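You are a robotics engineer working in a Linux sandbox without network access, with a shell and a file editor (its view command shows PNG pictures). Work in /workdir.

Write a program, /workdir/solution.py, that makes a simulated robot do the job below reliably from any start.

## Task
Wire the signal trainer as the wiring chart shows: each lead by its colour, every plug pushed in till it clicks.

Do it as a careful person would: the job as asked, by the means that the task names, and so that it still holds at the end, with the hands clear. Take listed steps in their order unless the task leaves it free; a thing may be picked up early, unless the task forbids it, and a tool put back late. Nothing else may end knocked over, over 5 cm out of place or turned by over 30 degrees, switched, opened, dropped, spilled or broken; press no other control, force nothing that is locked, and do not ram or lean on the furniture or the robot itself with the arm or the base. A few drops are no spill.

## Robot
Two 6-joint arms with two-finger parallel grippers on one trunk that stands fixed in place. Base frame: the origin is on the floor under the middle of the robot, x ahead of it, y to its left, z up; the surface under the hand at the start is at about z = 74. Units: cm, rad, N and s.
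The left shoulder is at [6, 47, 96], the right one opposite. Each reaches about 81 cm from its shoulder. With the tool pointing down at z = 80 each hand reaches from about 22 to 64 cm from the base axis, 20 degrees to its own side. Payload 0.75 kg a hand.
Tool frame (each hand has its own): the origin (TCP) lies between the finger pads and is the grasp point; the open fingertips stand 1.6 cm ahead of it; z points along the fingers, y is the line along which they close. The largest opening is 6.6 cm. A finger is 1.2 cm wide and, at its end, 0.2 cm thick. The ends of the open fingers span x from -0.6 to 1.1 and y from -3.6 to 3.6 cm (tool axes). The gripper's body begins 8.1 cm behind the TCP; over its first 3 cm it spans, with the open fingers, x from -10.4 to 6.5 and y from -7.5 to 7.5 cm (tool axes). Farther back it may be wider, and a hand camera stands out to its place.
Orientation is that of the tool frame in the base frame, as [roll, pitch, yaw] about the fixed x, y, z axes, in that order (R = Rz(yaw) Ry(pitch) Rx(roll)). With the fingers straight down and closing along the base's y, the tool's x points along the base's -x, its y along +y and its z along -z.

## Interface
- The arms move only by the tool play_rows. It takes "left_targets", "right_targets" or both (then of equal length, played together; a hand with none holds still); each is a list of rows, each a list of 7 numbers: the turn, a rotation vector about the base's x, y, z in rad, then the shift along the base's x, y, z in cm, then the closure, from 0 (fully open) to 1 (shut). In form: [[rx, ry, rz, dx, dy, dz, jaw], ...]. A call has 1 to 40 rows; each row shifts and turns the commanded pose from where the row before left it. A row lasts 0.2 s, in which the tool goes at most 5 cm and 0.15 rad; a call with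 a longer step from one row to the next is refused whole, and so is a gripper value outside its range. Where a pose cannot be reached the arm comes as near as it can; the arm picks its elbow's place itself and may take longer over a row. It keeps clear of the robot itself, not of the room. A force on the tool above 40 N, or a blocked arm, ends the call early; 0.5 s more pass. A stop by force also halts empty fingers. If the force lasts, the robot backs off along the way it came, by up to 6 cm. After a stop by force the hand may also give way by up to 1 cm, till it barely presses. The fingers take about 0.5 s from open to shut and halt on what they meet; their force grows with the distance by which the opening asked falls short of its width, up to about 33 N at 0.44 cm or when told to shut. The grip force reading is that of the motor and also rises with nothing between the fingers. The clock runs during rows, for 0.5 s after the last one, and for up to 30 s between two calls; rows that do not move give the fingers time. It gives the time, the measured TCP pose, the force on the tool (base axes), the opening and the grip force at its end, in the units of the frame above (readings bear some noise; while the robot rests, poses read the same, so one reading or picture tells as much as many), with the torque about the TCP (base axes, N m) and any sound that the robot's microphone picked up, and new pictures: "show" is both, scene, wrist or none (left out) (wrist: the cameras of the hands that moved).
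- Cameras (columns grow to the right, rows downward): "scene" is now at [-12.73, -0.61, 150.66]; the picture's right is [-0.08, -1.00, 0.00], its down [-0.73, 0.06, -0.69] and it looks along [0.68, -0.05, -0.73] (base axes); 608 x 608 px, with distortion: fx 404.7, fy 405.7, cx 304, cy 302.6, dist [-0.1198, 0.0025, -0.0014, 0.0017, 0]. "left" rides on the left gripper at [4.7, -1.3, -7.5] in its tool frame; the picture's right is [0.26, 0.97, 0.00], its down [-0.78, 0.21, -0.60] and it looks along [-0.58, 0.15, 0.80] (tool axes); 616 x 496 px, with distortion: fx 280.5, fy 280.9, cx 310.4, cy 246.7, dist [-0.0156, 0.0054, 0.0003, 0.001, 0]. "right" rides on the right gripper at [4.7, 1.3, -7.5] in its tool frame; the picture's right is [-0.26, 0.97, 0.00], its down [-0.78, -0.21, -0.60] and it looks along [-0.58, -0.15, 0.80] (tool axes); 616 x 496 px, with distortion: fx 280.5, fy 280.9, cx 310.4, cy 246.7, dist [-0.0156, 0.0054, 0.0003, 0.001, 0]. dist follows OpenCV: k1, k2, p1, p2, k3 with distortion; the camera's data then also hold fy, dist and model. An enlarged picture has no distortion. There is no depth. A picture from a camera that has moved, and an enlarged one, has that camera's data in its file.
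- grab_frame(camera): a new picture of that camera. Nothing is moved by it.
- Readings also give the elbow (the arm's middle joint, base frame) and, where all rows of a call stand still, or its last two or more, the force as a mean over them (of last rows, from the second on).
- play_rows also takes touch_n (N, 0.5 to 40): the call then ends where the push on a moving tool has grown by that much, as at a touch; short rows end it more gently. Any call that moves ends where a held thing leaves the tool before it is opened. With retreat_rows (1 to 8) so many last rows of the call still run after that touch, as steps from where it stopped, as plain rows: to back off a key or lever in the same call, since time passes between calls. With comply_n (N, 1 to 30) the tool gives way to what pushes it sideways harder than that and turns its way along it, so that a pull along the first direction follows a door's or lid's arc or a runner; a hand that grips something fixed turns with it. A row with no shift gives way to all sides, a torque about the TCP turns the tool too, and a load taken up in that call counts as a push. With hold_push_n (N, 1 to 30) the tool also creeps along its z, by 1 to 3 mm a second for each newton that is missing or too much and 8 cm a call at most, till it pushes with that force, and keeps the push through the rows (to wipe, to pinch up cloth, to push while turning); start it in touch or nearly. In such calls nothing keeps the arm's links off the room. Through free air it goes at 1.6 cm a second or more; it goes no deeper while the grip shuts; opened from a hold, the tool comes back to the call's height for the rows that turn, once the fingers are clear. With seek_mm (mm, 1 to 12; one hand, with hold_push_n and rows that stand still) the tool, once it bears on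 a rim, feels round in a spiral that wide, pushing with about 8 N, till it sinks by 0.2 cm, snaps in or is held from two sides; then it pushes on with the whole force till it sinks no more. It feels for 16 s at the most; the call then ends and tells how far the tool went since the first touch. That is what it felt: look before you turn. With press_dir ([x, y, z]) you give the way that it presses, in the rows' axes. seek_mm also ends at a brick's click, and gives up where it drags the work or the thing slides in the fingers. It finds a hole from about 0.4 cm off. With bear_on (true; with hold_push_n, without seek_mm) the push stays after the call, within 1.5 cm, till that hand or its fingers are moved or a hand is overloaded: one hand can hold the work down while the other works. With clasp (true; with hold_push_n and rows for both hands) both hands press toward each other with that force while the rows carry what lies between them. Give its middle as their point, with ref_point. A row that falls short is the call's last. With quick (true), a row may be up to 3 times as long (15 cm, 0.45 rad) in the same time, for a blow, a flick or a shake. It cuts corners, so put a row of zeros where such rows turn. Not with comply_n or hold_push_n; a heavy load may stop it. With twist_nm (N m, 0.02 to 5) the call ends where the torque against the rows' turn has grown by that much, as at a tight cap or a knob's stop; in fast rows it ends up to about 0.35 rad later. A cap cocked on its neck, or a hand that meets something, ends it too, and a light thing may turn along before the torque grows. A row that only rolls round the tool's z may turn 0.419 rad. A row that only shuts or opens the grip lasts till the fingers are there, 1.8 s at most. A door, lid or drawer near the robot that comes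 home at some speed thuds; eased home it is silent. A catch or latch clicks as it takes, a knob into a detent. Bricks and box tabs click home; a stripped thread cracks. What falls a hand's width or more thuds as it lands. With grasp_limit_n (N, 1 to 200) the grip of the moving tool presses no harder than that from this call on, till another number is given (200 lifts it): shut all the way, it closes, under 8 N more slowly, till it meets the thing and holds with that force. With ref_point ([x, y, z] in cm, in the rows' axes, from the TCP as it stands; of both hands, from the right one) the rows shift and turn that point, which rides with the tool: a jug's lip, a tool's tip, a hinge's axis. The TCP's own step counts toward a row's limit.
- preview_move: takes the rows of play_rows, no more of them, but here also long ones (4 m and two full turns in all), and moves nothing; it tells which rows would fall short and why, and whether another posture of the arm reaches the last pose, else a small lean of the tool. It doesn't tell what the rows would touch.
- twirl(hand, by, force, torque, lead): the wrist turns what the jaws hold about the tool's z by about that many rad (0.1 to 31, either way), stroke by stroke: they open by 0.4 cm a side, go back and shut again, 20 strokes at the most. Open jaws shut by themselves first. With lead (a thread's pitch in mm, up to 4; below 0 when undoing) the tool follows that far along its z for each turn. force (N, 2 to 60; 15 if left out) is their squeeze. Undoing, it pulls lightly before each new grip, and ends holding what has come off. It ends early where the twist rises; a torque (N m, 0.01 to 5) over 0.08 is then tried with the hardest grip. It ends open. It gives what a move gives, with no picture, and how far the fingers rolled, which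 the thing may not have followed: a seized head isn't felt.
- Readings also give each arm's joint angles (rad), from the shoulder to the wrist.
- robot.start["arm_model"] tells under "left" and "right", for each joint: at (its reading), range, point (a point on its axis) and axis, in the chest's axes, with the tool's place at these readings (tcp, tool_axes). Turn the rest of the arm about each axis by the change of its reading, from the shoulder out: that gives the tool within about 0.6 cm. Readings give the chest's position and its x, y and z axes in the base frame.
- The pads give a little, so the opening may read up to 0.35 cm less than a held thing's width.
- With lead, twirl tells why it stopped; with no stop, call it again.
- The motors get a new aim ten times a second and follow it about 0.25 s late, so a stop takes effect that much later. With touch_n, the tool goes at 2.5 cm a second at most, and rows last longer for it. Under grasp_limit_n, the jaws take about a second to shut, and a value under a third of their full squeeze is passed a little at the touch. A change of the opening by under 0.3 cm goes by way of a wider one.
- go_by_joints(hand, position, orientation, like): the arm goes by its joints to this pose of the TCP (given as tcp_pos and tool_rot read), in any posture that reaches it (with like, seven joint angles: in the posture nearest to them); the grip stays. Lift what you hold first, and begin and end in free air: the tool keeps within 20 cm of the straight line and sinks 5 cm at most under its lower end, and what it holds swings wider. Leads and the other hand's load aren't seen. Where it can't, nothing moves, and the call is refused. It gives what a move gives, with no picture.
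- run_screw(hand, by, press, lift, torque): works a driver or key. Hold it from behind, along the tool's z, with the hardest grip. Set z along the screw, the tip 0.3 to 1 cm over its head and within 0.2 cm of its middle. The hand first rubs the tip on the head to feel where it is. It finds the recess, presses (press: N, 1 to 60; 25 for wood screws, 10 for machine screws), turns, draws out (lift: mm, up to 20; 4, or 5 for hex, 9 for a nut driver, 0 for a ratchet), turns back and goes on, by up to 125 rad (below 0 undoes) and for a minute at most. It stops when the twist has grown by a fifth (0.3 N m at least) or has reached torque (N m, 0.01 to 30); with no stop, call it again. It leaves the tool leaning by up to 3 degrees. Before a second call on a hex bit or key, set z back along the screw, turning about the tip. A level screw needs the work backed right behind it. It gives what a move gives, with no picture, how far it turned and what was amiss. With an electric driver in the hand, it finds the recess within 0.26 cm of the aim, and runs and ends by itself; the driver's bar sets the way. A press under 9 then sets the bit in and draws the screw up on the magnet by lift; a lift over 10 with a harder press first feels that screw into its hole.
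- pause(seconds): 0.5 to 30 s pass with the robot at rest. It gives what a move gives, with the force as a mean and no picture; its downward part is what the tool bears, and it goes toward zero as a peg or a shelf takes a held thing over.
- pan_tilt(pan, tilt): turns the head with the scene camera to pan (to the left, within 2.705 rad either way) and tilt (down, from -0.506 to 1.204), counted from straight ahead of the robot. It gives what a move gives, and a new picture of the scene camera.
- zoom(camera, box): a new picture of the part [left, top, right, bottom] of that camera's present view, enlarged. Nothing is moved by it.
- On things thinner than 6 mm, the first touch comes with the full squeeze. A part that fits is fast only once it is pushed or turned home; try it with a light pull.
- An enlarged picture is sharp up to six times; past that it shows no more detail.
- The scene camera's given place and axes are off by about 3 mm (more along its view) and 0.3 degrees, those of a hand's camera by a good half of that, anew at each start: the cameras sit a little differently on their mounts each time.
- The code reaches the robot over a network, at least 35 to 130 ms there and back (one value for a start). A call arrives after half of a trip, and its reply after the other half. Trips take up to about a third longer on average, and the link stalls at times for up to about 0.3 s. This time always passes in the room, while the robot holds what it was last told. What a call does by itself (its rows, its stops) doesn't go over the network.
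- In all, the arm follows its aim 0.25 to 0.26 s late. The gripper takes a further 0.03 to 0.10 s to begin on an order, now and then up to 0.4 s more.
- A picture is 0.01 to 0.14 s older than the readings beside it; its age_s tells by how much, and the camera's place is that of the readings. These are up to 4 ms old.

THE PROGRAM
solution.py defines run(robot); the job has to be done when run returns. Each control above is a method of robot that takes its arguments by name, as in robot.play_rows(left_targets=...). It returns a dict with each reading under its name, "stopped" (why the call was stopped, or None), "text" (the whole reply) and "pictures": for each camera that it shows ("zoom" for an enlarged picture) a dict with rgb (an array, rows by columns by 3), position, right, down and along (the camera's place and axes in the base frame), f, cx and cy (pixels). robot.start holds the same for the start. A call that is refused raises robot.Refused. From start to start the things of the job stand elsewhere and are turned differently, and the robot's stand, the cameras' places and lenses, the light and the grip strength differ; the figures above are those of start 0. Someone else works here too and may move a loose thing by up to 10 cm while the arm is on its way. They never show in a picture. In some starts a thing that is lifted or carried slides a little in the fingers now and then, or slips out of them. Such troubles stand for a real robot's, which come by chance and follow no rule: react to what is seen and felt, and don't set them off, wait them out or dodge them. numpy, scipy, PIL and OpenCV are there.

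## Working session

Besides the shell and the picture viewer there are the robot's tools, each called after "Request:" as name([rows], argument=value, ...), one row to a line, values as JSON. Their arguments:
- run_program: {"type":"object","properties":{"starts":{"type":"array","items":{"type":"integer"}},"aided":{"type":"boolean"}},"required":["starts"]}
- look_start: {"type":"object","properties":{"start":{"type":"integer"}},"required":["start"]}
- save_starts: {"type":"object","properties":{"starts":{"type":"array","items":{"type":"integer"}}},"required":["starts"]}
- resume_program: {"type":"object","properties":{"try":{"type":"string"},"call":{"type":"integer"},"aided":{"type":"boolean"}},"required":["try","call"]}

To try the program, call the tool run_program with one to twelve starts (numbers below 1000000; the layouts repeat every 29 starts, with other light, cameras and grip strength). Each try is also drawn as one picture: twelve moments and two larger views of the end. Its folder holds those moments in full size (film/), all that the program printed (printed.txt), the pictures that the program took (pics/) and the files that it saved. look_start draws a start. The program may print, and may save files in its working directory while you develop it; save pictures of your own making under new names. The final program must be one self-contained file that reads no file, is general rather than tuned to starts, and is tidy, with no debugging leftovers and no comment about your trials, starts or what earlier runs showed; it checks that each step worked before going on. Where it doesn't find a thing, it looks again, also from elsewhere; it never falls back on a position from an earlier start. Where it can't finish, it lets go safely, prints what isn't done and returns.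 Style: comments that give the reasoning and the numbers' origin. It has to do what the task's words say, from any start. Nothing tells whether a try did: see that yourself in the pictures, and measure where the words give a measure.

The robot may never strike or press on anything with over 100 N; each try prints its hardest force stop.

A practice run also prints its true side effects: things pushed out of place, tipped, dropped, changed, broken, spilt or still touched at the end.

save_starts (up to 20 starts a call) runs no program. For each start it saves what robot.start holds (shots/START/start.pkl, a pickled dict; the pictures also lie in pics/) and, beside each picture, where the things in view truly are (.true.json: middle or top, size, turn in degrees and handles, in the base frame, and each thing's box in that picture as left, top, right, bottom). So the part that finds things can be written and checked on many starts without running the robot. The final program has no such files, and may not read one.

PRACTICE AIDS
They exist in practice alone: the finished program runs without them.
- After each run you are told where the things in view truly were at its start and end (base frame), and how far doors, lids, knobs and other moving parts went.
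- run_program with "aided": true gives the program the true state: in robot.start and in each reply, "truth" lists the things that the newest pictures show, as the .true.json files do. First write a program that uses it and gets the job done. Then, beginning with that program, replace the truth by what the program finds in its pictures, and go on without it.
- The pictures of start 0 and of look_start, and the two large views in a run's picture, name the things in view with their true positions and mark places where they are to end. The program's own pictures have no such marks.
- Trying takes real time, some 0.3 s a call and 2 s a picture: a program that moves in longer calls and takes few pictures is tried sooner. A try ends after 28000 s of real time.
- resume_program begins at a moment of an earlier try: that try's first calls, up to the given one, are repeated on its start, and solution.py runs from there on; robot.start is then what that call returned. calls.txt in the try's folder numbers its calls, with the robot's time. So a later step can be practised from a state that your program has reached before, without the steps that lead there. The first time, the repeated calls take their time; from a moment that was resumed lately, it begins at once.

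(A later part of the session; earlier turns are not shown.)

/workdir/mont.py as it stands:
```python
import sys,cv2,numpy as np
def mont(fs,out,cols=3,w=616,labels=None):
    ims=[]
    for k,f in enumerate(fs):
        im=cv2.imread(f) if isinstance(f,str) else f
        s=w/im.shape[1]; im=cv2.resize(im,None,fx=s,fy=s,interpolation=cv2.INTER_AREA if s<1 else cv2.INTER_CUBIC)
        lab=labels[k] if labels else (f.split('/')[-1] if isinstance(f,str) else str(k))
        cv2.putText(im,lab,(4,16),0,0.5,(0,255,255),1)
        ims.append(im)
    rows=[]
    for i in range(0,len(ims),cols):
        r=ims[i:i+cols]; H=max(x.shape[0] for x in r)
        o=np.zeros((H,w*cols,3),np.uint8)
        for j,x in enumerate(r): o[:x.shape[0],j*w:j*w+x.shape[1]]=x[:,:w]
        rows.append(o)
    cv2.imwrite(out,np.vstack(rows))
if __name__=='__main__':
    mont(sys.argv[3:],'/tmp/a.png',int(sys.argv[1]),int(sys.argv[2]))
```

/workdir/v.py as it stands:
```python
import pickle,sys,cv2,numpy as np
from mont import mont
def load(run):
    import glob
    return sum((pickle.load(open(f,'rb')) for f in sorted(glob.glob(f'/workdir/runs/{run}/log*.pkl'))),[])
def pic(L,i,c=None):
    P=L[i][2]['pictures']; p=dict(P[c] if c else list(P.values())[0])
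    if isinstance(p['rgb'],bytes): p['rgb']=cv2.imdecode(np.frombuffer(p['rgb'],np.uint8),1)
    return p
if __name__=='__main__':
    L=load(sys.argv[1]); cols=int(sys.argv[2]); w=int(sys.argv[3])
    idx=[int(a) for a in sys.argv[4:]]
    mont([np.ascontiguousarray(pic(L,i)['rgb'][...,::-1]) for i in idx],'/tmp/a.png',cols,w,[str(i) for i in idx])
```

```bash
cd /workdir; for s in 0 1 5; do echo == $s; cut -c1-190 runs/013_start$s/trace.txt | grep -v PLUGS; done
```

```text
== 0
[9] {'red': (np.int64(0), np.int64(4)), 'blue': (np.int64(1), np.int64(5)), 'yellow': (np.int64(2), np.int64(3)), 'green': (np.int64(6), np.int64(10)), 'black': (np.int64(8), np.int64(9))} [
[11] PLAN Direct green [ 44.   -33.5   74.65] -100.0 right [1.   0.49 0.   0.  ] cost 0.65 0.65 10 0.26
[11]   travel right [ 44.12 -32.8   84.49] [-5.91]
[13]   hover fit 0.9 [ 44.68 -34.27  74.07] [   1.5    0.4 -100. ] 0.88
[15]   refit [-0.26 -0.2   0.9   1.29 -3.02  0.21] [  2.8  -2.7 -99.9] 0.93
[17]   lower [ 0.03 -0.05 -0.1 ] [-7.8 -4.5  3.6]
[18]   lower [-0.03  0.14 -0.11] [-5.1 -2.7  4. ]
[19]   lower [ 0.    0.13 -0.35] [-10.5  -4.6  10.9]
[21]   refit [-0.03 -0.04 -0.09  0.15  0.3   0.1 ] [  3.   -2.4 -99.8] 0.86
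[21]   grasp miss [-0.16 -0.05 -0.13]
[22]   gripped 1.19
[23]   travel right [ 47.1  -30.93  84.53] [-2.76]
[25]   socket [ 0.76 -0.36 -0.14 -0.   -0.95 -2.39]
[27]   refit [ 0.12  0.09  0.03  2.75 -1.55  0.68] [-12.9  -2.1  -0.9] 0.6
[28]   found [-0.08  0.02  0.29  0.    0.06  0.06] tip [-2.43 -0.24 -0.43]
[30]   disc [-0.05  0.02 -0.02] 1.0 tip [-1.36  0.11 -0.02] [-11.8  -0.3   0.3]
[32]   disc [-0.01  0.03 -0.01] 1.0 tip [-0.7  -0.06 -0.09] [-12.5   0.2  -0.2]
[34]   disc [ 0.01  0.01 -0.  ] 0.92 tip [-0.33 -0.    0.03] [-12.3   0.   -0.3]
[35]   enter [0.31 0.07 0.  ] [-11.6  -6.2   4. ]
[36]   disc [-0.04  0.06 -0.01] 0.77 tip [0.35 0.01 0.02] [-12.2   0.   -0.3]
[37]   push (0.9, 3) [0.88 0.07 0.01] [0.1  0.07 0.51] [-18.6  -6.7   5.7] 
[38]   push (1.2, 8) [ 1.38  0.12 -0.03] [-0.81 -0.08  1.47] [-22.5  -5.9   3.5]  snap
[39]   eased [ 1.39  0.08 -0.04] [-9.8 -4.4  6.3]  snap
[41]   travel right [ 30. -42. 100.] [-2.88]
[44]   seated 10 green 999999899999991000
[44] PLAN Direct black [ 39.25 -15.12  74.65] -100.0 right [ 1.    0.49 -0.17  0.  ] cost 0.83 0.83 9 0.17
[44]   travel right [ 37.65 -14.12  84.57] [-3.82]
[46]   hover fit 0.73 [ 40.2  -15.9   74.31] [   0.3    1.1 -103.4] 0.89
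[48]   refit [-0.06 -0.02 -0.78  2.09  1.05 -0.34] [   2.3    2.2 -103.7] 0.64
[50]   lower [ 0.08  0.24 -0.26] [-15.  -16.4  13.3]
[52]   refit [-0.01 -0.1   0.11  1.56 -3.04 -0.52] [   3.9   -0.8 -104.4] 0.58
[52]   grasp miss [-0.38  0.13 -1.27]
[53]   gripped 1.19
[54]   travel right [ 47.31 -24.58  85.91] [-3.64]
[56]   socket [ 0.79 -0.43 -0.24  0.   -0.79 -2.52]
[58]   refit [ 0.    0.1   0.96  0.42 -3.7  -0.85] [-10.2  -3.7  -2.4] 0.49
[59]   found [-0.08  0.01  0.32  0.01  0.14 -0.03] tip [-2.89 -0.25  0.17]
[61]   disc [-0.08  0.1  -0.07] 1.0 tip [-0.98  0.27  0.56] [-9.2 -1.1  0.3]
[63]   disc [-0.02  0.03  0.02] 1.0 tip [-0.77 -0.11 -0.1 ] [-9.7  0.2  0.1]
[65]   disc [-0.01 -0.01  0.02] 0.98 tip [-0.35  0.04 -0.11] [-9.7  0.3  0.2]
[66]   enter [ 0.33 -0.01 -0.11] [-11.9  -6.8   3.2]
[67]   disc [ 0.01  0.04 -0.01] 0.74 tip [ 0.32 -0.05 -0.09] [-9.7  0.4 -0. ]
[68]   push (0.9, 3) [ 0.76 -0.   -0.11] [-0.15 -0.12  0.22] [-18.7  -7.5   5.4] 
[69]   push (1.2, 8) [ 0.99  0.02 -0.14] [-0.63 -0.15  0.78] [-24.4  -5.5   4. ] 
[70]   push (1.25, 12) [ 1.36  0.07 -0.14] [-1.08 -0.58  1.67] [-26.9  -3.3   0.6]  snap
[71]   eased [ 1.36  0.   -0.15] [-10.6  -5.8   1.5]  snap
[73]   travel right [ 30. -42. 100.] [-2.64]
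[76]   seated 10 green 999999899999991000
[76]   seated 9 black 999999999999999000
[76] PLAN Relay black [37.88  9.25 74.65] 80.0 left [1. 0. 0. 0.] cost 2.39 0.89 [36.69 -1.1  74.65] -5.6 0.31
[76]   travel left [37.83  8.98 84.55] [-5.39]
[78]   hover fit 0.78 [38.53  7.8  74.05] [-1.1  1.  81.8] 0.89
[80]   refit [ 0.09  0.38  0.68 -1.74 -6.98  0.23] [-2.9 -6.  82.2] 0.69
[82]   lower [ 0.04 -0.04 -0.09] [ 0.4 -1.1  4.6]
[83]   lower [ 0.   -0.13  0.15] [-1.4  2.7  3. ]
[84]   lower [-0.03 -0.06 -0.4 ] [-4.1  3.9 11.4]
[85]   grasp miss [-0.12  0.02 -0.1 ]
[86]   gripped 1.19
[87]   travel left [36.55  0.25 78.93] [-3.67]
[89]   lower [-0.22 -0.03  0.16] [-6.1  9.   3.4]
[90]   lower [ 0.01 -0.03  0.05] [-6.6  9.9  3.2]
[91]   lower [-0.16  0.06 -0.08] [-6.9 10.9  4.2]
[92]   lower [-0.32  0.09 -0.7 ] [-8.2 11.8 11.5]
[95]   travel left [ 30.  42. 100.] [-4.68]
[96] OPEN {'red': [np.int64(0), np.int64(4)], 'blue': [np.int64(1), np.int64(5)], 'yellow': [np.int64(2), np.int64(3)], 'green': [np.int64(6)], 'black': [np.int64(8)]}
== 1
[9] {'red': (np.int64(0), np.int64(4)), 'blue': (np.int64(1), np.int64(5)), 'yellow': (np.int64(2), np.int64(3)), 'green': (np.int64(6), np.int64(10)), 'black': (np.int64(8), np.int64(9))} [
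[11] PLAN Direct blue [51.   14.62 74.65] 80.0 left [1.   0.49 0.35 0.  ] cost 1.88 -1.12 1 -0.17
[11]   travel left [47.41 14.54 84.33] [-3.49]
[13]   hover fit 0.88 [50.64 14.69 73.99] [-0.2  0.2 86. ] 0.94
[15]   refit [-0.02  0.18  0.38 -0.92  0.36 -0.04] [-1.1  0.6 85.9] 0.92
[17]   lower [0.19 0.08 0.09] [-9.4 11.2  4.7]
[18]   lower [-0.03  0.1  -0.01] [-10.6  11.5   6.3]
[19]   lower [-0.01  0.22 -0.65] [-15.6  14.8  12.7]
[21]   refit [-0.08 -0.02 -0.02 -0.48 -0.78 -0.03] [-1.6 -0.2 85.9] 0.75
[21]   grasp miss [ 0.12  0.12 -0.39]
[22]   gripped 1.21
[23]   travel left [47.46 21.89 85.21] [-1.8]
[25]   socket [-0.48  0.39 -0.51 -0.    0.33  2.09]
[27]   refit [ 0.03  0.1   0.12  1.03  1.69 -0.2 ] [11.6  2.6  1.4] 0.63
[28]   found [ 0.15  0.11  0.25 -0.01  0.06  0.1 ] tip [-3.35  0.16 -0.46]
[30]   disc [-0.02 -0.11 -0.06] 1.0 tip [-0.82 -0.01  0.28] [10.5 -0.3  0.4]
[32]   disc [ 0.   -0.01  0.03] 1.0 tip [-0.69  0.02  0.15] [11.1 -0.1 -0.3]
[34]   disc [-0.02  0.01  0.02] 1.0 tip [-0.41  0.01 -0.2 ] [11.1 -0.1  0.1]
[36]   disc [ 0.02  0.03 -0.03] 0.9 tip [-0.21  0.06 -0.12] [10.9  0.1  0.1]
[37]   enter [ 0.34 -0.12  0.02] [-11.8   7.5   5.1]
[38]   disc [-0.05 -0.08 -0.  ] 0.77 tip [ 0.39 -0.04  0.02] [10.8 -0.   0.3]
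[39]   push (0.9, 3) [ 0.89 -0.05  0.01] [ 0.21  0.22 -0.41] [-16.2   9.    7. ] 
[40]   push (1.2, 8) [ 1.39 -0.09  0.  ] [ 1.01 -0.11 -0.95] [-19.9   3.6   6.4]  snap
[41]   eased [ 1.37 -0.09  0.01] [-6.6  0.6  6.7]  snap
[43]   travel left [ 30.  42. 100.] [-3.74]
[46]   seated 1 blue 999999999999996000
[46] PLAN Direct blue [ 48.12 -13.    74.65] -80.0 right [ 1.    0.49 -0.35  0.  ] cost 2.71 -4.29 5 -0.35
[46]   travel right [ 44.53 -12.91  84.33] [-3.84]
[48]   hover fit 0.94 [ 48.39 -12.95  74.05] [  0.4  -0.6 -80.5] 1.0
[50]   refit [ 0.01 -0.26  0.18  1.13  2.75  0.8 ] [  1.5   2.1 -79.6] 0.91
[52]   lower [0.17 0.16 0.1 ] [0.9 1.6 3.9]
[53]   lower [ 0.02  0.06 -0.04] [-10.4 -13.9   6.9]
[54]   lower [ 0.12  0.01 -0.67] [-15.9 -16.6  15.4]
[56]   refit [-0.06  0.15  0.02  2.01  0.18  0.31] [  3.5   2.3 -79.3] 0.71
[56]   grasp miss [ 0.11  0.02 -0.39]
[57]   gripped 1.17
[58]   travel right [47.5  -0.1  85.17] [-2.12]
[60]   socket [-0.35  0.25 -0.85  0.    1.08 -3.1 ]
[62]   refit [ 0.16  0.21  0.02  1.65 -1.03  0.99] [21.9 -0.3 -1.8] 0.59
[63]   found [ 0.08 -0.37  0.31 -0.01  0.24 -0.21] tip [-2.84  0.63  0.02]
[65]   disc [-0.    0.09  0.09] 0.99 tip [-1.09 -0.22 -0.24] [21.8 -0.2 -0.6]
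[67]   disc [-0.02  0.05  0.01] 0.95 tip [-0.78 -0.05 -0.04] [21.3  0.2  0.1]
[69]   disc [-0.02  0.02  0.  ] 0.86 tip [-0.33  0.    0.02] [21.7  0.   0.2]
[70]   enter [0.35 0.   0.07] [-12.2 -14.3   4.7]
[71]   disc [-0.02  0.02  0.  ] 0.59 tip [ 0.37 -0.02  0.07] [21.9  0.2  0.1]
[72]   push (0.9, 3) [ 0.87 -0.02  0.08] [-0.08 -0.33  0.06] [-17.2 -14.2   6.2] 
[73]   push (1.2, 8) [1.41 0.01 0.07] [-1.02 -1.11  0.76] [-21.5 -11.5   4.6]  snap
[74]   eased [1.43 0.03 0.07] [-11.7 -11.2   7.5]  snap
[76]   travel right [ 30. -42. 100.] [-3.39]
[79]   seated 1 blue 999999999999996000
[79]   seated 5 blue 999999999999999000
[79] PLAN Direct black [ 40.5  -28.25  74.65] -90.0 right [1.   0.49 0.   0.  ] cost 0.1 0.1 9 0.09
[79]   travel right [ 40.5  -27.54  84.49] [-6.25]
[81]   hover fit 0.7 [ 40.47 -27.93  74.16] [ -0.1   0.4 -91.8] 0.85
[83]   refit [ 0.04 -0.13 -0.12  1.41 -1.1   0.47] [  1.3  -0.7 -91.3] 0.84
[85]   lower [ 0.04 -0.08  0.12] [-6.7 -5.8  4.3]
[86]   lower [-0.07 -0.11 -0.22] [-2.1 -0.8  9.7]
[87]   lower [-0.12 -0.11 -0.9 ] [-8.8 -2.2 25.3]
[89]   refit [ 0.06 -0.05 -0.05  0.35  0.08  0.07] [  1.6  -0.6 -91.2] 0.84
[89]   grasp miss [ 0.15 -0.09 -0.68]
[90]   gripped 1.2
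[91]   travel right [ 47.49 -19.65  85.11] [-3.77]
[93]   socket [-0.26 -0.05 -1.04  0.   -0.31 -3.23]
[95]   refit [ 0.11  0.2   0.13  1.11 -1.39 -1.09] [-4.8 -1.3 -3.3] 0.62
[96]   found [-0.08 -0.4   0.42  0.    0.18 -0.28] tip [-2.92  0.29 -0.56]
[98]   disc [0.   0.18 0.03] 1.0 tip [-0.76 -0.16  0.3 ] [-3.4 -0.9 -0.4]
[100]   disc [-0.05 -0.01 -0.  ] 1.0 tip [-0.75  0.01 -0.06] [-3.6 -0.  -0.2]
[102]   disc [0.01 0.02 0.  ] 1.0 tip [-0.48  0.04 -0.09] [-3.6  0.  -0.2]
[103]   enter [ 0.34 -0.01  0.06] [-11.   -8.4   5.9]
[104]   disc [-0.01  0.06 -0.  ] 0.72 tip [ 0.36 -0.07  0.06] [-3.7  0.3 -0.4]
[105]   push (0.9, 3) [ 0.88 -0.03  0.03] [-0.56  0.17  0.41] [-18.8 -10.5   5.8] 
[106]   push (1.2, 8) [ 1.3  -0.01  0.01] [-1.18 -0.13  1.3 ] [-21.   -6.9   2.5]  snap
[107]   eased [ 1.35 -0.01  0.03] [-9.7 -6.5  5.5]  snap
[109]   travel right [ 30. -42. 100.] [-3.81]
[110] OPEN {'red': [np.int64(0), np.int64(4)], 'yellow': [np.int64(2), np.int64(3)], 'green': [np.int64(6), np.int64(10)], 'black': [np.int64(8)]}
== 5
[9] {'red': (np.int64(0), np.int64(4)), 'blue': (np.int64(1), np.int64(5)), 'yellow': (np.int64(2), np.int64(3)), 'green': (np.int64(6), np.int64(10)), 'black': (np.int64(8), np.int64(9))} [
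[11] PLAN Direct yellow [26.62 13.88 74.65] 90.0 left [ 1.    0.49 -0.17  0.  ] cost 0.32 -0.37 2 -0.09
[11]   travel left [28.37 13.17 84.57] [-4.86]
[13]   hover fit 0.82 [26.76 13.39 73.73] [ 0.5  1.1 94.1] 1.0
[15]   refit [ 0.02 -0.09  0.21 -0.71  0.44 -0.23] [-0.3  1.5 93.9] 0.99
[17]   lower [-0.04  0.1  -0.01] [ 1.7 -3.1  4.1]
[18]   lower [-0.11  0.01 -0.27] [ 1.5 -2.7 10. ]
[19]   lower [-0.27  0.   -0.94] [-7.  12.7 24.4]
[21]   refit [ 0.02 -0.    0.08 -0.92 -0.25 -0.1 ] [-1.2  1.3 93.8] 0.8
[21]   grasp miss [ 0.06  0.15 -0.59]
[22]   gripped 1.19
[23]   travel left [46.98 15.67 85.27] [-3.38]
[25]   socket [ 0.29 -0.81 -0.69  0.   -0.6  -1.91]
[27]   refit [ 0.02 -0.33  0.13  0.16  0.12  2.  ] [ 5.5 -0.3 -0.2] 0.56
[28]   found [-0.16 -0.13  0.15  0.02  0.19 -0.11] tip [-2.8   0.45 -0.55]
[30]   disc [ 0.03  0.08 -0.01] 1.0 tip [-1.   -0.44  0.34] [ 4.9 -0.6  0. ]
[32]   disc [-0.06  0.05  0.  ] 1.0 tip [-0.75 -0.03 -0.  ] [ 5.1  0.3 -0.5]
[34]   disc [0.01 0.01 0.01] 0.91 tip [-0.28 -0.14  0.06] [ 5.2  0.1 -0.1]
[36]   disc [-0.01  0.02 -0.02] 0.88 tip [-0.11 -0.08  0.03] [5.2 0.  0.1]
[37]   enter [ 0.06 -0.02 -0.09] [-13.9  10.6   5. ]
[38]   disc [ 0.   -0.03  0.02] 0.87 tip [ 0.06  0.01 -0.11] [5.1 0.2 0.4]
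[40]   refit [-0.01  0.04 -0.04  0.05 -0.8  -0.5 ] [ 5.6 -1.4 -3.1] 0.55
[40]   farther -0.15
[41]   found [ 0.02 -0.11 -0.01 -0.01 -0.02 -0.01] tip [-2.55  0.22  0.13]
[43]   disc [-0.03  0.07 -0.01] 1.0 tip [-0.98  0.01  0.06] [ 4.9 -0.4 -0. ]
[45]   disc [0.02 0.04 0.02] 1.0 tip [-0.77 -0.1  -0.05] [ 5.  -0.1 -0.2]
[47]   disc [-0.02  0.01 -0.01] 0.92 tip [-0.36  0.02  0.08] [5.1 0.1 0.2]
[48]   enter [-0.07 -0.31 -0.28] [-14.   10.4   5.1]
[49]   disc [ 0.01  0.02 -0.01] 0.9 tip [-0.09 -0.33 -0.27] [5.4 0.7 0.1]
[51]   refit [ 0.07 -0.02 -0.15 -0.02 -0.36 -0.22] [ 5.4 -1.  -2.6] 0.54
[51]   farther 0.08
[52]   found [ 0.03 -0.1   0.02  0.02 -0.05 -0.02] tip [-1.97  0.21  0.01]
[54]   disc [-0.01  0.06 -0.03] 1.0 tip [-1.17  0.09  0.06] [ 5.  -0.4  0.2]
[56]   disc [-0.01 -0.02  0.03] 1.0 tip [-0.81 -0.02 -0.  ] [5.2 0.  0. ]
[58]   disc [-0.    0.03 -0.01] 0.93 tip [-0.34 -0.02 -0.01] [5.2 0.2 0. ]
[59]   enter [ 0.12 -0.04 -0.04] [-15.6  10.9   5.9]
[60]   disc [-0.01  0.03 -0.01] 0.88 tip [ 0.13 -0.07 -0.03] [5.1 0.4 0.4]
[62]   refit [-0.03  0.    0.08  0.19  0.06 -0.15] [ 5.9 -0.3 -2.7] 0.54
[62]   farther -0.35
[63]   found [ 0.03 -0.13  0.    0.    0.02 -0.02] tip [-2.61  0.16  0.36]
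[65]   disc [0.01 0.01 0.03] 1.0 tip [-1.06  0.1  -0.04] [ 5.3 -0.4 -0.4]
[67]   disc [-0.03  0.07 -0.01] 1.0 tip [-0.72 -0.15  0.1 ] [ 5.3 -0.2 -0. ]
[69]   disc [-0.01  0.02  0.  ] 0.92 tip [-0.31 -0.01 -0.07] [5.6 0.1 0.5]
[70]   enter [-0.13 -0.29 -0.32] [-15.5  10.7   4.3]
[71]   disc [ 0.02  0.02 -0.02] 0.92 tip [-0.15 -0.31 -0.31] [5.6 0.8 0.5]
[72] SETBACK the yellow plug does not go in
[73]   travel left [27.33 13.17 78.66] [-3.12]
[75]   lower [-0.04 -0.   -0.02] [ 1.2 -2.9  3.3]
[76]   lower [ 0.04 -0.04  0.11] [0.4 0.8 3.1]
[77]   lower [-0.05 -0.04 -0.  ] [ 0.7 -1.   4.3]
[78]   lower [-0.18 -0.01 -0.65] [-1.6  2.4 16.8]
[81]   travel left [ 30.  42. 100.] [-4.]
[84] PLAN Direct blue [ 47.12 -13.    74.65] -80.0 right [ 1.    0.49 -0.35  0.  ] cost 2.52 -0.16 5 -0.35
[84]   travel right [ 43.53 -12.91  84.33] [-4.2]
[86]   hover fit 0.93 [ 47.96 -13.74  74.41] [  0.1  -1.  -85.6] 1.0
[88]   refit [-0.2  -0.18  0.19  0.53  1.06 -0.16] [  0.6   0.  -85.7] 0.9
[90]   lower [ 0.    0.03 -0.03] [ -9.  -11.7   4.4]
[91]   lower [ 0.04 -0.07 -0.01] [-10.4 -11.8   3.8]
[92]   lower [ 0.19 -0.14 -0.63] [-16.1 -16.7  14.3]
[94]   refit [-0.1  -0.06  0.04  1.41 -0.93  0.55] [  2.1  -0.9 -85.2] 0.61
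[94]   grasp miss [ 0.03  0.02 -0.33]
[95]   gripped 1.3
[96]   travel right [46.94 -0.09 85.12] [-2.37]
[98]   socket [ 0.51 -0.5  -0.89 -0.    0.47 -1.45]
[100]   refit [ 0.16  0.07 -0.25  0.99 -0.61 -0.95] [ 3.3  0.3 -2.7] 0.43
[101]   found [ 0.2   0.18  0.19 -0.02  0.29 -0.07] tip [-2.79 -0.62 -0.72]
[103]   disc [-0.15  0.02  0.01] 0.97 tip [-0.98  0.28  0.39] [ 3.9 -0.8 -0.1]
[105]   disc [-0.    0.   -0.03] 0.99 tip [-0.75  0.06  0.06] [ 3.3 -0.1  0.2]
[107]   disc [-0.02  0.09  0.04] 0.92 tip [-0.38 -0.07 -0.03] [ 3.5 -0.   0.1]
[108]   enter [ 0.04  0.16 -0.1 ] [-19.4 -19.7   8. ]
[109]   disc [-0.06 -0.05 -0.03] 0.78 tip [ 0.1   0.21 -0.08] [ 3.5  0.8 -0.4]
[111]   refit [ 0.01  0.03  0.02  0.11 -1.62 -0.68] [ 3.  -0.9 -2.1] 0.4
[111]   farther -0.39
[112]   found [ 0.16 -0.06  0.   -0.02 -0.31 -0.04] tip [-2.61 -0.12  0.31]
[114]   disc [-0.13  0.06  0.01] 0.99 tip [-0.87 -0.13  0.17] [ 3.7 -0.9  0.1]
[116]   disc [ 0.01  0.03 -0.01] 0.97 tip [-0.76 -0.11  0.04] [3.7 0.1 0.1]
[118]   disc [-0.01 -0.05  0.03] 0.88 tip [-0.31  0.03 -0.11] [ 3.5  0.1 -0.3]
[119]   enter [-0.16  0.4  -0.16] [-15.6 -14.5   4.1]
[120]   disc [-0.05  0.04 -0.  ] 0.83 tip [-0.11  0.36 -0.15] [3.1 0.3 0.2]
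[122]   refit [ 0.08  0.12 -0.27  0.25 -1.18  0.05] [ 3.4  0.1 -1.8] 0.4
[122]   farther 0.12
[123]   found [ 0.09 -0.06 -0.05  0.   -0.15 -0.06] tip [-2.06 -0.02 -0.26]
[125]   disc [-0.06  0.03  0.  ] 1.0 tip [-1.06 -0.19  0.32] [ 4.2 -0.5 -0.5]
[127]   disc [-0.02 -0.01  0.02] 0.97 tip [-0.75  0.08 -0.03] [3.6 0.  0.3]
[129]   disc [-0.01  0.02 -0.  ] 0.95 tip [-0.35  0.   -0.02] [ 3.7 -0.1 -0.1]
[130]   enter [ 0.11  0.1  -0.04] [-17.8 -18.    7.1]
[131]   disc [-0.03  0.03  0.01] 0.75 tip [ 0.14  0.07 -0.05] [ 3.6  0.4 -0.5]
[133]   refit [-0.   -0.03  0.06  0.08  0.12  0.35] [ 3.3  1.3 -0.7] 0.39
[133]   farther -0.6
[134]   found [ 0.09 -0.06 -0.05 -0.   -0.17 -0.01] tip [-2.64 -0.12  0.27]
[136]   disc [-0.02  0.04  0.03] 0.99 tip [-1.13 -0.16  0.09] [ 4.  -0.5  0.1]
[138]   disc [-0.01  0.01  0.03] 0.96 tip [-0.67 -0.02 -0.03] [ 4.  -0.1 -0.1]
[140]   disc [-0.02  0.05 -0.01] 0.88 tip [-0.31 -0.08  0.08] [ 4.1 -0.1 -0.3]
[141]   enter [-0.14  0.41 -0.23] [-13.7 -13.9   3.2]
[142]   disc [-0.06 -0.04  0.01] 0.88 tip [-0.08  0.44 -0.24] [3.8 0.3 0.2]
[143] SETBACK the blue plug does not go in
[144]   travel right [ 45.55 -12.56  78.69] [-3.36]
[146]   lower [-0.02  0.13  0.15] [-6.7 -7.   3.3]
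[147]   lower [ 0.07  0.02 -0.07] [ -9.5 -11.    4.1]
[148]   lower [-0.07 -0.2  -0.62] [-11.6 -11.3  11.9]
[151]   travel right [ 30. -42. 100.] [-2.45]
[154] PLAN Direct blue [43.38 30.5  74.65] 80.0 left [1.   0.49 0.   0.  ] cost 0.18 0.18 1 -0.17
[154]   travel left [43.25 29.8  84.49] [-6.25]
[156]   hover fit 0.92 [43.87 30.17 73.14] [ 9.4  1.5 80.3] 0.78
[158]   refit [-0.13  0.2   0.81 -7.61 -0.49  0.23] [ 1.8  1.  80.5] 0.92
[160]   lower [0.05 0.03 0.13] [-7.7  6.3  4.2]
[161]   lower [-0.02  0.02 -0.34] [-9.9  6.  10.1]
[163]   refit [ 0.01  0.    0.1  -1.54  0.71 -0.08] [ 0.2  1.7 80.4] 0.86
[163]   grasp miss [ 0.07  0.01 -0.64]
[164]   gripped 1.2
[165]   travel left [47.   21.76 85.05] [-3.78]
[167]   socket [ 0.27 -0.8  -0.72 -0.   -0.39 -1.97]
[169]   refit [ 0.12 -0.3   0.22 -0.62 -1.6  -0.41] [10.1 -1.3 -3.2] 0.55
[170]   found [-0.12 -0.13  0.12  0.01  0.24 -0.07] tip [-2.87  0.18 -0.34]
[172]   disc [0.01 0.11 0.02] 1.0 tip [-0.85 -0.39  0.25] [ 8.9 -0.4 -0.2]
[174]   disc [-0.04  0.03 -0.01] 1.0 tip [-0.64  0.02  0.14] [ 9.3 -0.2  0.1]
[176]   disc [ 0.01 -0.01  0.  ] 1.0 tip [-0.48  0.   -0.08] [9.3 0.  0. ]
[177]   enter [ 0.09 -0.02 -0.09] [-17.   10.7   8.7]
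[178]   disc [0.01 0.04 0.  ] 0.87 tip [ 0.08 -0.06 -0.09] [9.3 0.3 0.7]
[180]   refit [-0.02  0.01 -0.02  0.31 -0.91  0.51] [ 9.9 -1.2 -2.7] 0.55
[180]   farther -0.21
[181]   found [ 0.02 -0.13 -0.03 -0.03 -0.02 -0.  ] tip [-2.47  0.17  0.33]
[183]   disc [-0.01  0.08  0.03] 1.0 tip [-1.06 -0.06 -0.05] [ 9.4 -0.3  0.2]
[185]   disc [-0.01  0.03 -0.01] 1.0 tip [-0.73 -0.03  0.02] [ 9.8  0.1 -0.1]
[187]   disc [-0.02 -0.02  0.03] 0.93 tip [-0.32 -0.03 -0.05] [9.8 0.2 0. ]
[188]   enter [-0.07 -0.18 -0.33] [-15.2   9.3   5. ]
[189]   disc [ 0.02  0.03 -0.03] 0.9 tip [-0.09 -0.22 -0.3 ] [9.9 0.5 0.1]
[191]   refit [ 0.1  -0.01 -0.21 -0.13 -0.17 -0.03] [ 9.6 -0.5 -2.7] 0.56
[191]   farther -0.02
[192]   found [ 0.03 -0.1  -0.01  0.01 -0.03 -0.02] tip [-2.15  0.25  0.06]
[194]   disc [-0.02  0.   -0.  ] 1.0 tip [-1.1   0.09  0.1 ] [ 9.2 -0.7  0.2]
[196]   disc [-0.02  0.03  0.02] 1.0 tip [-0.71 -0.08 -0.03] [ 9.6 -0.1 -0.2]
[198]   disc [ 0.01  0.04 -0.  ] 0.92 tip [-0.32 -0.   -0.01] [9.5 0.5 0.3]
[199]   enter [ 0.07 -0.07 -0.01] [-16.4  10.6   7.9]
[200]   disc [0.   0.01 0.  ] 0.87 tip [ 0.07 -0.08 -0.01] [9.5 0.7 1. ]
[202]   refit [-0.05 -0.05 -0.01 -0.07  0.1   0.16] [ 9.6 -0.6 -2.9] 0.58
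[202]   farther -0.09
[203]   found [-0.01 -0.11  0.    0.02 -0.04  0.01] tip [-2.3  -0.01  0.25]
[205]   disc [-0.01  0.06  0.02] 1.0 tip [-1.24  0.15 -0.17] [ 9.3  0.  -0.1]
[207]   disc [ 0.04  0.02 -0.  ] 1.0 tip [-0.73 -0.06 -0.09] [ 9.3 -0.  -0.1]
[209]   disc [-0.04  0.03 -0.03] 0.91 tip [-0.27  0.01  0.03] [ 9.8 -0.1  0.2]
[210]   enter [ 0.01 -0.06 -0.04] [-17.5   9.9   7.5]
[211]   disc [0.03 0.   0.02] 0.88 tip [-0.02 -0.06 -0.06] [9.8 0.  1. ]
[212] SETBACK the blue plug does not go in
[212]   travel left [43.25 29.8  78.49] [-1.88]
[214]   lower [-0.14 -0.04  0.01] [ 1.1 -1.9  4. ]
[215]   lower [ 0.07 -0.08  0.05] [ 1.7 -1.1  4. ]
[216]   lower [ 0.15 -0.12 -0.05] [-9.9  6.3  8.3]
[217]   lower [ 0.05 -0.07 -0.73] [-11.3   3.5  22.8]
[220]   travel left [ 30.  42. 100.] [-5.64]
[221] OPEN {'red': [np.int64(0), np.int64(4)], 'blue': [np.int64(1), np.int64(5)], 'yellow': [np.int64(2), np.int64(3)], 'green': [np.int64(6), np.int64(10)], 'black': [np.int64(8), np.int64
```

```bash
cd /workdir; cat > t23.py <<'EOF'
from v import *
L=load('013_start5')
for i in (34,36,38,47,49,58,60):
    r=L[i][2]
    for t in r.get('truth',[]):
        if 'plug' in t.get('name','') or 'sock' in str(t): print(i,t)
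print([t['name'] for t in L[38][2]['truth']])
print([t['name'] for t in L[0][2]['truth']])
EOF
python3 t23.py | cut -c1-500; grep -h -E "enter|SETBACK|PLAN" runs/013_start{2,3,4,6,7,8,16}/trace.txt | cut -c1-150
```

```text
34 {'name': 'yellow plug', 'centre': [50.9, 15.6, 77.6], 'size': [1.3, 1.3, 5.8], 'yaw': 88.0, 'tilt': 90, 'foot_top_z': [76.9, 78.3]}
34 {'name': 'yellow plug', 'centre': [29.2, -17.7, 74.6], 'size': [1.3, 1.3, 5.8], 'yaw': -161.0, 'tilt': 90, 'foot_top_z': [74.0, 75.3]}
34 {'name': 'black plug', 'centre': [34.8, 32.2, 74.6], 'size': [1.3, 1.3, 5.8], 'yaw': -85.0, 'tilt': 90, 'foot_top_z': [74.0, 75.3]}
34 {'name': 'black plug', 'centre': [30.8, -11.6, 74.6], 'size': [1.3, 1.3, 5.8], 'yaw': 30.0, 'tilt': 90, 'foot_top_z': [74.0, 75.3]}
34 {'name': 'red plug', 'centre': [37.2, 24.7, 74.6], 'size': [1.3, 1.3, 5.8], 'yaw': -95.0, 'tilt': 90, 'foot_top_z': [74.0, 75.3]}
34 {'name': 'red plug', 'centre': [35.9, -19.3, 74.6], 'size': [1.3, 1.3, 5.8], 'yaw': -53.0, 'tilt': 90, 'foot_top_z': [74.0, 75.3]}
34 {'name': 'green plug', 'centre': [50.4, 33.7, 74.6], 'size': [1.3, 1.3, 5.8], 'yaw': -93.0, 'tilt': 90, 'foot_top_z': [74.0, 75.3]}
34 {'name': 'green plug', 'centre': [41.3, -8.5, 74.6], 'size': [1.3, 1.3, 5.8], 'yaw': -91.0, 'tilt': 90, 'foot_top_z': [74.0, 75.3]}
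34 {'name': 'blue plug', 'centre': [43.1, 30.2, 74.6], 'size': [1.3, 1.3, 5.8], 'yaw': 2.0, 'tilt': 90, 'foot_top_z': [74.0, 75.3]}
34 {'name': 'blue plug', 'centre': [47.4, -13.5, 74.6], 'size': [1.3, 1.3, 5.8], 'yaw': -150.0, 'tilt': 90, 'foot_top_z': [74.0, 75.3]}
36 {'name': 'yellow plug', 'centre': [51.0, 15.7, 77.5], 'size': [1.3, 1.3, 5.8], 'yaw': 88.0, 'tilt': 90, 'foot_top_z': [76.8, 78.2]}
36 {'name': 'yellow plug', 'centre': [29.2, -17.6, 74.6], 'size': [1.3, 1.3, 5.8], 'yaw': -135.0, 'tilt': 90, 'foot_top_z': [74.0, 75.3]}
36 {'name': 'black plug', 'centre': [34.8, 32.2, 74.6], 'size': [1.3, 1.3, 5.8], 'yaw': -84.0, 'tilt': 90, 'foot_top_z': [74.0, 75.3]}
36 {'name': 'black plug', 'centre': [30.8, -11.6, 74.6], 'size': [1.3, 1.3, 5.8], 'yaw': 28.0, 'tilt': 90, 'foot_top_z': [74.0, 75.3]}
36 {'name': 'red plug', 'centre': [37.2, 24.7, 74.6], 'size': [1.3, 1.3, 5.8], 'yaw': -95.0, 'tilt': 90, 'foot_top_z': [74.0, 75.3]}
36 {'name': 'red plug', 'centre': [35.9, -19.3, 74.6], 'size': [1.3, 1.3, 5.8], 'yaw': -53.0, 'tilt': 90, 'foot_top_z': [74.0, 75.3]}
36 {'name': 'green plug', 'centre': [50.4, 33.7, 74.6], 'size': [1.3, 1.3, 5.8], 'yaw': -93.0, 'tilt': 90, 'foot_top_z': [74.0, 75.3]}
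36 {'name': 'green plug', 'centre': [41.3, -8.5, 74.6], 'size': [1.3, 1.3, 5.8], 'yaw': -91.0, 'tilt': 90, 'foot_top_z': [74.0, 75.3]}
36 {'name': 'blue plug', 'centre': [43.1, 30.2, 74.6], 'size': [1.3, 1.3, 5.8], 'yaw': 2.0, 'tilt': 90, 'foot_top_z': [74.0, 75.3]}
36 {'name': 'blue plug', 'centre': [47.4, -13.5, 74.6], 'size': [1.3, 1.3, 5.8], 'yaw': -150.0, 'tilt': 90, 'foot_top_z': [74.0, 75.3]}
38 {'name': 'yellow plug', 'centre': [51.2, 15.7, 77.4], 'size': [1.3, 1.3, 5.8], 'yaw': 91.0, 'tilt': 90, 'foot_top_z': [76.7, 78.1]}
38 {'name': 'yellow plug', 'centre': [29.2, -17.5, 74.6], 'size': [1.3, 1.3, 5.8], 'yaw': -109.0, 'tilt': 90, 'foot_top_z': [74.0, 75.3]}
38 {'name': 'black plug', 'centre': [34.8, 32.2, 74.6], 'size': [1.3, 1.3, 5.8], 'yaw': -83.0, 'tilt': 90, 'foot_top_z': [74.0, 75.3]}
38 {'name': 'black plug', 'centre': [30.8, -11.6, 74.6], 'size': [1.3, 1.3, 5.8], 'yaw': 33.0, 'tilt': 90, 'foot_top_z': [74.0, 75.3]}
38 {'name': 'red plug', 'centre': [37.2, 24.7, 74.6], 'size': [1.3, 1.3, 5.8], 'yaw': -95.0, 'tilt': 90, 'foot_top_z': [74.0, 75.3]}
38 {'name': 'red plug', 'centre': [35.9, -19.3, 74.6], 'size': [1.3, 1.3, 5.8], 'yaw': -53.0, 'tilt': 90, 'foot_top_z': [74.0, 75.3]}
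38 {'name': 'green plug', 'centre': [50.4, 33.7, 74.6], 'size': [1.3, 1.3, 5.8], 'yaw': -93.0, 'tilt': 90, 'foot_top_z': [74.0, 75.3]}
38 {'name': 'green plug', 'centre': [41.3, -8.5, 74.6], 'size': [1.3, 1.3, 5.8], 'yaw': -91.0, 'tilt': 90, 'foot_top_z': [74.0, 75.3]}
38 {'name': 'blue plug', 'centre': [43.1, 30.2, 74.6], 'size': [1.3, 1.3, 5.8], 'yaw': 2.0, 'tilt': 90, 'foot_top_z': [74.0, 75.3]}
38 {'name': 'blue plug', 'centre': [47.4, -13.5, 74.6], 'size': [1.3, 1.3, 5.8], 'yaw': -150.0, 'tilt': 90, 'foot_top_z': [74.0, 75.3]}
47 {'name': 'yellow plug', 'centre': [50.9, 15.7, 77.5], 'size': [1.3, 1.3, 5.8], 'yaw': 97.0, 'tilt': 89, 'foot_top_z': [76.7, 78.2]}
47 {'name': 'yellow plug', 'centre': [29.2, -17.3, 74.6], 'size': [1.3, 1.3, 5.8], 'yaw': 74.0, 'tilt': 90, 'foot_top_z': [74.0, 75.3]}
47 {'name': 'black plug', 'centre': [34.8, 32.2, 74.6], 'size': [1.3, 1.3, 5.8], 'yaw': -83.0, 'tilt': 90, 'foot_top_z': [74.0, 75.3]}
47 {'name': 'black plug', 'centre': [30.8, -11.6, 74.6], 'size': [1.3, 1.3, 5.8], 'yaw': -39.0, 'tilt': 90, 'foot_top_z': [74.0, 75.3]}
47 {'name': 'red plug', 'centre': [37.2, 24.7, 74.6], 'size': [1.3, 1.3, 5.8], 'yaw': -95.0, 'tilt': 90, 'foot_top_z': [74.0, 75.3]}
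47 {'name': 'red plug', 'centre': [35.9, -19.3, 74.6], 'size': [1.3, 1.3, 5.8], 'yaw': -53.0, 'tilt': 90, 'foot_top_z': [74.0, 75.3]}
47 {'name': 'green plug', 'centre': [50.4, 33.7, 74.6], 'size': [1.3, 1.3, 5.8], 'yaw': -93.0, 'tilt': 90, 'foot_top_z': [74.0, 75.3]}
47 {'name': 'green plug', 'centre': [41.3, -8.5, 74.6], 'size': [1.3, 1.3, 5.8], 'yaw': -91.0, 'tilt': 90, 'foot_top_z': [74.0, 75.3]}
47 {'name': 'blue plug', 'centre': [43.1, 30.2, 74.6], 'size': [1.3, 1.3, 5.8], 'yaw': 2.0, 'tilt': 90, 'foot_top_z': [74.0, 75.3]}
47 {'name': 'blue plug', 'centre': [47.4, -13.5, 74.6], 'size': [1.3, 1.3, 5.8], 'yaw': -150.0, 'tilt': 90, 'foot_top_z': [74.0, 75.3]}
49 {'name': 'yellow plug', 'centre': [51.1, 15.4, 77.1], 'size': [1.3, 1.3, 5.8], 'yaw': 103.0, 'tilt': 89, 'foot_top_z': [76.4, 77.9]}
49 {'name': 'yellow plug', 'centre': [29.2, -17.3, 74.6], 'size': [1.3, 1.3, 5.8], 'yaw': -31.0, 'tilt': 90, 'foot_top_z': [74.0, 75.3]}
49 {'name': 'black plug', 'centre': [34.8, 32.2, 74.6], 'size': [1.3, 1.3, 5.8], 'yaw': -83.0, 'tilt': 90, 'foot_top_z': [74.0, 75.3]}
49 {'name': 'black plug', 'centre': [30.8, -11.6, 74.6], 'size': [1.3, 1.3, 5.8], 'yaw': 68.0, 'tilt': 90, 'foot_top_z': [74.0, 75.3]}
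49 {'name': 'red plug', 'centre': [37.2, 24.7, 74.6], 'size': [1.3, 1.3, 5.8], 'yaw': -95.0, 'tilt': 90, 'foot_top_z': [74.0, 75.3]}
49 {'name': 'red plug', 'centre': [35.9, -19.3, 74.6], 'size': [1.3, 1.3, 5.8], 'yaw': -53.0, 'tilt': 90, 'foot_top_z': [74.0, 75.3]}
49 {'name': 'green plug', 'centre': [50.4, 33.7, 74.6], 'size': [1.3, 1.3, 5.8], 'yaw': -93.0, 'tilt': 90, 'foot_top_z': [74.0, 75.3]}
49 {'name': 'green plug', 'centre': [41.3, -8.5, 74.6], 'size': [1.3, 1.3, 5.8], 'yaw': -91.0, 'tilt': 90, 'foot_top_z': [74.0, 75.3]}
49 {'name': 'blue plug', 'centre': [43.1, 30.2, 74.6], 'size': [1.3, 1.3, 5.8], 'yaw': 2.0, 'tilt': 90, 'foot_top_z': [74.0, 75.3]}
49 {'name': 'blue plug', 'centre': [47.4, -13.5, 74.6], 'size': [1.3, 1.3, 5.8], 'yaw': -150.0, 'tilt': 90, 'foot_top_z': [74.0, 75.3]}
58 {'name': 'yellow plug', 'centre': [50.8, 15.6, 77.6], 'size': [1.3, 1.3, 5.8], 'yaw': 101.0, 'tilt': 89, 'foot_top_z': [76.8, 78.4]}
58 {'name': 'yellow plug', 'centre': [29.2, -17.2, 74.6], 'size': [1.3, 1.3, 5.8], 'yaw': 79.0, 'tilt': 90, 'foot_top_z': [74.0, 75.3]}
58 {'name': 'black plug', 'centre': [34.8, 32.2, 74.6], 'size': [1.3, 1.3, 5.8], 'yaw': -80.0, 'tilt': 90, 'foot_top_z': [74.0, 75.3]}
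58 {'name': 'black plug', 'centre': [30.8, -11.6, 74.6], 'size': [1.3, 1.3, 5.8], 'yaw': -81.0, 'tilt': 90, 'foot_top_z': [74.0, 75.3]}
58 {'name': 'red plug', 'centre': [37.2, 24.7, 74.6], 'size': [1.3, 1.3, 5.8], 'yaw': -95.0, 'tilt': 90, 'foot_top_z': [74.0, 75.3]}
58 {'name': 'red plug', 'centre': [35.9, -19.3, 74.6], 'size': [1.3, 1.3, 5.8], 'yaw': -53.0, 'tilt': 90, 'foot_top_z': [74.0, 75.3]}
58 {'name': 'green plug', 'centre': [50.4, 33.7, 74.6], 'size': [1.3, 1.3, 5.8], 'yaw': -93.0, 'tilt': 90, 'foot_top_z': [74.0, 75.3]}
58 {'name': 'green plug', 'centre': [41.3, -8.5, 74.6], 'size': [1.3, 1.3, 5.8], 'yaw': -91.0, 'tilt': 90, 'foot_top_z': [74.0, 75.3]}
58 {'name': 'blue plug', 'centre': [43.1, 30.2, 74.6], 'size': [1.3, 1.3, 5.8], 'yaw': 2.0, 'tilt': 90, 'foot_top_z': [74.0, 75.3]}
58 {'name': 'blue plug', 'centre': [47.4, -13.5, 74.6], 'size': [1.3, 1.3, 5.8], 'yaw': -150.0, 'tilt': 90, 'foot_top_z': [74.0, 75.3]}
60 {'name': 'yellow plug', 'centre': [51.2, 15.6, 77.6], 'size': [1.3, 1.3, 5.8], 'yaw': 104.0, 'tilt': 89, 'foot_top_z': [76.8, 78.4]}
60 {'name': 'yellow plug', 'centre': [29.2, -17.2, 74.6], 'size': [1.3, 1.3, 5.8], 'yaw': 149.0, 'tilt': 90, 'foot_top_z': [74.0, 75.3]}
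60 {'name': 'black plug', 'centre': [34.8, 32.2, 74.6], 'size': [1.3, 1.3, 5.8], 'yaw': -80.0, 'tilt': 90, 'foot_top_z': [74.0, 75.3]}
60 {'name': 'black plug', 'centre': [30.8, -11.6, 74.6], 'size': [1.3, 1.3, 5.8], 'yaw': 15.0, 'tilt': 90, 'foot_top_z': [74.0, 75.3]}
60 {'name': 'red plug', 'centre': [37.2, 24.7, 74.6], 'size': [1.3, 1.3, 5.8], 'yaw': -95.0, 'tilt': 90, 'foot_top_z': [74.0, 75.3]}
60 {'name': 'red plug', 'centre': [35.9, -19.3, 74.6], 'size': [1.3, 1.3, 5.8], 'yaw': -53.0, 'tilt': 90, 'foot_top_z': [74.0, 75.3]}
60 {'name': 'green plug', 'centre': [50.4, 33.7, 74.6], 'size': [1.3, 1.3, 5.8], 'yaw': -93.0, 'tilt': 90, 'foot_top_z': [74.0, 75.3]}
60 {'name': 'green plug', 'centre': [41.3, -8.5, 74.6], 'size': [1.3, 1.3, 5.8], 'yaw': -91.0, 'tilt': 90, 'foot_top_z': [74.0, 75.3]}
60 {'name': 'blue plug', 'centre': [43.1, 30.2, 74.6], 'size': [1.3, 1.3, 5.8], 'yaw': 2.0, 'tilt': 90, 'foot_top_z': [74.0, 75.3]}
60 {'name': 'blue plug', 'centre': [47.4, -13.5, 74.6], 'size': [1.3, 1.3, 5.8], 'yaw': -150.0, 'tilt': 90, 'foot_top_z': [74.0, 75.3]}
['yellow lead', 'yellow plug', 'yellow plug', 'black lead', 'black plug', 'black plug', 'red lead', 'red plug', 'red plug', 'green lead', 'green plug', 'green plug', 'blue lead', 'blue plug', 'blue plug', 'solenoid coil']
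['yellow lead', 'yellow plug', 'yellow plug', 'black lead', 'black plug', 'black plug', 'red lead', 'red plug', 'red plug', 'green lead', 'green plug', 'green plug', 'blue lead', 'blue plug', 'blue plug', 'flat card box lid flap']
[25] PLAN Direct green [ 47.25 -30.12  74.65] -80.0 right [ 1.    0.49 -0.17  0.  ] cost 0.63 -2.37 10 0.17
[49]   enter [ 0.4  -0.05  0.05] [-11.3  -6.8   5.2]
[58] PLAN Direct green [39.38  7.   74.65] 80.0 left [1.   0.49 0.35 0.  ] cost 3.38 -0.62 6 0.44
[81]   enter [ 0.   -0.11 -0.06] [-16.4  18.2   5.9]
[92]   enter [-0.04 -0.34 -0.22] [-15.   15.6   3.2]
[103]   enter [ 0.01 -0.32 -0.22] [-14.2  14.9   3.5]
[114]   enter [ 0.   -0.31 -0.22] [-11.9  10.9   2.6]
[116] SETBACK the green plug does not go in
[128] PLAN Direct blue [ 48.12 -15.25  74.65] -90.0 right [ 1.    0.49 -0.35  0.  ] cost 2.53 0.09 5 -0.35
[154]   enter [0.13 0.06 0.  ] [-14.5 -15.8   5. ]
[165]   enter [-0.1   0.37 -0.23] [-13.3 -13.6   3.4]
[176]   enter [ 0.32  0.03 -0.06] [-11.8 -14.    4.1]
[18] PLAN Direct blue [50.   22.   74.65] 80.0 left [1.   0.49 0.35 0.  ] cost 1.15 -1.85 1 -0.17
[42]   enter [ 0.15 -0.02 -0.03] [-14.7   8.9   7. ]
[53]   enter [-0.12 -0.14 -0.39] [-14.5   8.2   4.3]
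[66]   enter [ 0.28 -0.03 -0.09] [-10.5   7.3   3. ]
[75] PLAN Direct blue [ 43.38 -14.25  74.65] -70.0 right [ 1.    0.49 -0.17  0.  ] cost 1.28 -2.72 5 -0.35
[90] SETBACK the hand's camera does not find the socket
[101] PLAN Direct blue [ 42.88 -13.62  74.65] -70.0 right [1.   0.49 0.   0.  ] cost 1.5 -1.0 5 -0.35
[125]   enter [ 0.13  0.13 -0.1 ] [-13.1 -12.2   6.7]
[138]   enter [-0.14  0.46 -0.33] [-14.4 -13.9   3. ]
[151]   enter [0.31 0.05 0.04] [-13.  -12.5   4.5]
[11] PLAN Direct black [ 28.12 -24.88  74.65] -90.0 right [1.   0.49 0.   0.  ] cost 0.04 0.04 9 0.09
[37]   enter [ 0.03 -0.11 -0.3 ] [-11.2  -8.9   4. ]
[48]   enter [ 0.13  0.04 -0.06] [-13.   -9.7   4.2]
[61]   enter [-0.14  0.2  -0.26] [-13.8 -10.3   5. ]
[72]   enter [ 0.15  0.07 -0.06] [-13.1 -10.    4.8]
[74] SETBACK the black plug does not go in
[85] PLAN Direct blue [49.25 38.12 74.65] 70.0 left [ 1.    0.49  0.   -0.6 ] cost 0.69 1.55 5 0.26
[111]   enter [ 0.24 -0.02  0.1 ] [-10.7  10.6   4.3]
[120] PLAN Relay blue [ 51.88 -11.5   74.65] -40.0 right [ 1.    0.26 -0.17  0.  ] cost 3.5 -1.0 [37.28  3.78 74.65] 6.0 -0.31
[11] PLAN Direct black [ 28.12 -19.    74.65] -90.0 right [1.   0.49 0.   0.  ] cost 0.11 0.11 9 0.09
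[35]   enter [ 0.02  0.16 -0.28] [-14.5  -8.8   5.4]
[46]   enter [ 0.07  0.06 -0.02] [-13.9  -9.7   5.3]
[57]   enter [ 0.01  0.18 -0.15] [-13.8  -7.9   5. ]
[68]   enter [ 0.03  0.09 -0.07] [-14.7  -8.    5.8]
[70] SETBACK the black plug does not go in
[81] PLAN Direct green [49.88 30.75 74.65] 80.0 left [1.   0.49 0.17 0.  ] cost 2.15 2.46 6 0.44
[105]   enter [ 0.13 -0.15 -0.05] [-20.1  22.1   6.7]
[116]   enter [-0.05 -0.37 -0.22] [-15.2  16.2   3.5]
[127]   enter [-0.03 -0.28 -0.19] [-13.6  14.6   4.3]
[138]   enter [ 0.45 -0.03 -0.03] [-16.6  17.8   6.2]
[147] PLAN Direct green [ 41.75 -15.88  74.65] -70.0 right [1.   0.49 0.   0.  ] cost 1.86 -2.14 10 0.17
[171]   enter [ 0.15  0.04 -0.05] [-13.2  -7.    5.8]
[182]   enter [-0.13  0.15 -0.34] [-14.1  -6.6   3.2]
[193]   enter [ 0.33 -0.05 -0.04] [-10.3  -6.4   3.6]
[11] PLAN Direct blue [ 46.25 -30.88  74.65] -90.0 right [1.   0.49 0.   0.  ] cost 0.94 -0.13 5 -0.35
[37]   enter [ 0.03  0.09 -0.15] [-13.4 -14.7   5. ]
[48]   enter [ 0.12  0.05 -0.05] [-13.  -13.9   6.1]
[59]   enter [-0.11  0.58 -0.24] [-13.2 -12.5   3.6]
[70]   enter [ 0.26  0.11 -0.05] [-12.6 -12.8   2.9]
[79] PLAN Direct blue [48.25 19.62 74.65] 30.0 left [1.   0.49 0.   0.  ] cost 0.17 -6.83 1 -0.17
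[105]   enter [ 0.34 -0.02  0.08] [-11.9   7.4   4.7]
[114] PLAN Direct green [ 40.12 -25.12  74.65] -90.0 right [1.   0.49 0.   0.  ] cost 0.38 0.38 10 0.17
[138]   enter [0.31 0.12 0.06] [-11.1  -5.9   4.4]
[11] PLAN Direct blue [51.25 24.5  74.65] 90.0 left [1.   0.49 0.35 0.  ] cost 1.37 -1.63 1 -0.17
[35]   enter [ 0.46 -0.04  0.05] [-11.2   5.9   6.1]
[44] PLAN Direct blue [48.5  -9.25 74.65] -70.0 right [ 1.    0.49 -0.35  0.  ] cost 3.94 -3.06 5 -0.52
[68]   enter [-0.05  0.25 -0.12] [-13.6 -14.5   3.4]
[79]   enter [ 0.04  0.21 -0.08] [-17.5 -17.1   6.1]
[90]   enter [-0.06  0.42 -0.24] [-14.1 -13.1   2.8]
[103]   enter [ 0.    0.31 -0.13] [-3.  -2.9  4.6]
[105] SETBACK the blue plug does not go in
[115] PLAN Direct blue [49.62 -8.62 74.65] -60.0 right [ 1.    0.49 -0.35 -0.6 ] cost 3.97 -1.53 5 -0.52
[132] SETBACK the socket does not show where it should
[11] PLAN Direct blue [ 50.75 -41.62  74.65] -80.0 right [ 1.    0.49 -0.35  0.  ] cost 1.38 0.37 5 -0.09
[35]   enter [ 0.08  0.13 -0.04] [-15.3 -11.5   6.5]
[46]   enter [-0.16  0.34 -0.35] [-13.8 -10.4   3. ]
[57]   enter [ 0.24  0.17 -0.11] [-10.3  -9.5   3.2]
[66] PLAN Relay blue [44.75  6.38 74.65] 90.0 left [ 0.   -0.26  0.    0.9 ] cost 1.8 0.3 [36.7  13.82 74.65] 34.5 0.0
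[88] PLAN Direct blue [36.88 14.12 74.65] 60.0 left [1.   0.49 0.   0.  ] cost 0.05 -3.95 1 0.0
[112]   enter [ 0.02 -0.18 -0.01] [-18.   13.8   7.8]
[123]   enter [-0.1  -0.33 -0.24] [-10.9   7.3   3.1]
[134]   enter [ 0.23 -0.08 -0.  ] [-11.9  10.3   2.4]
```

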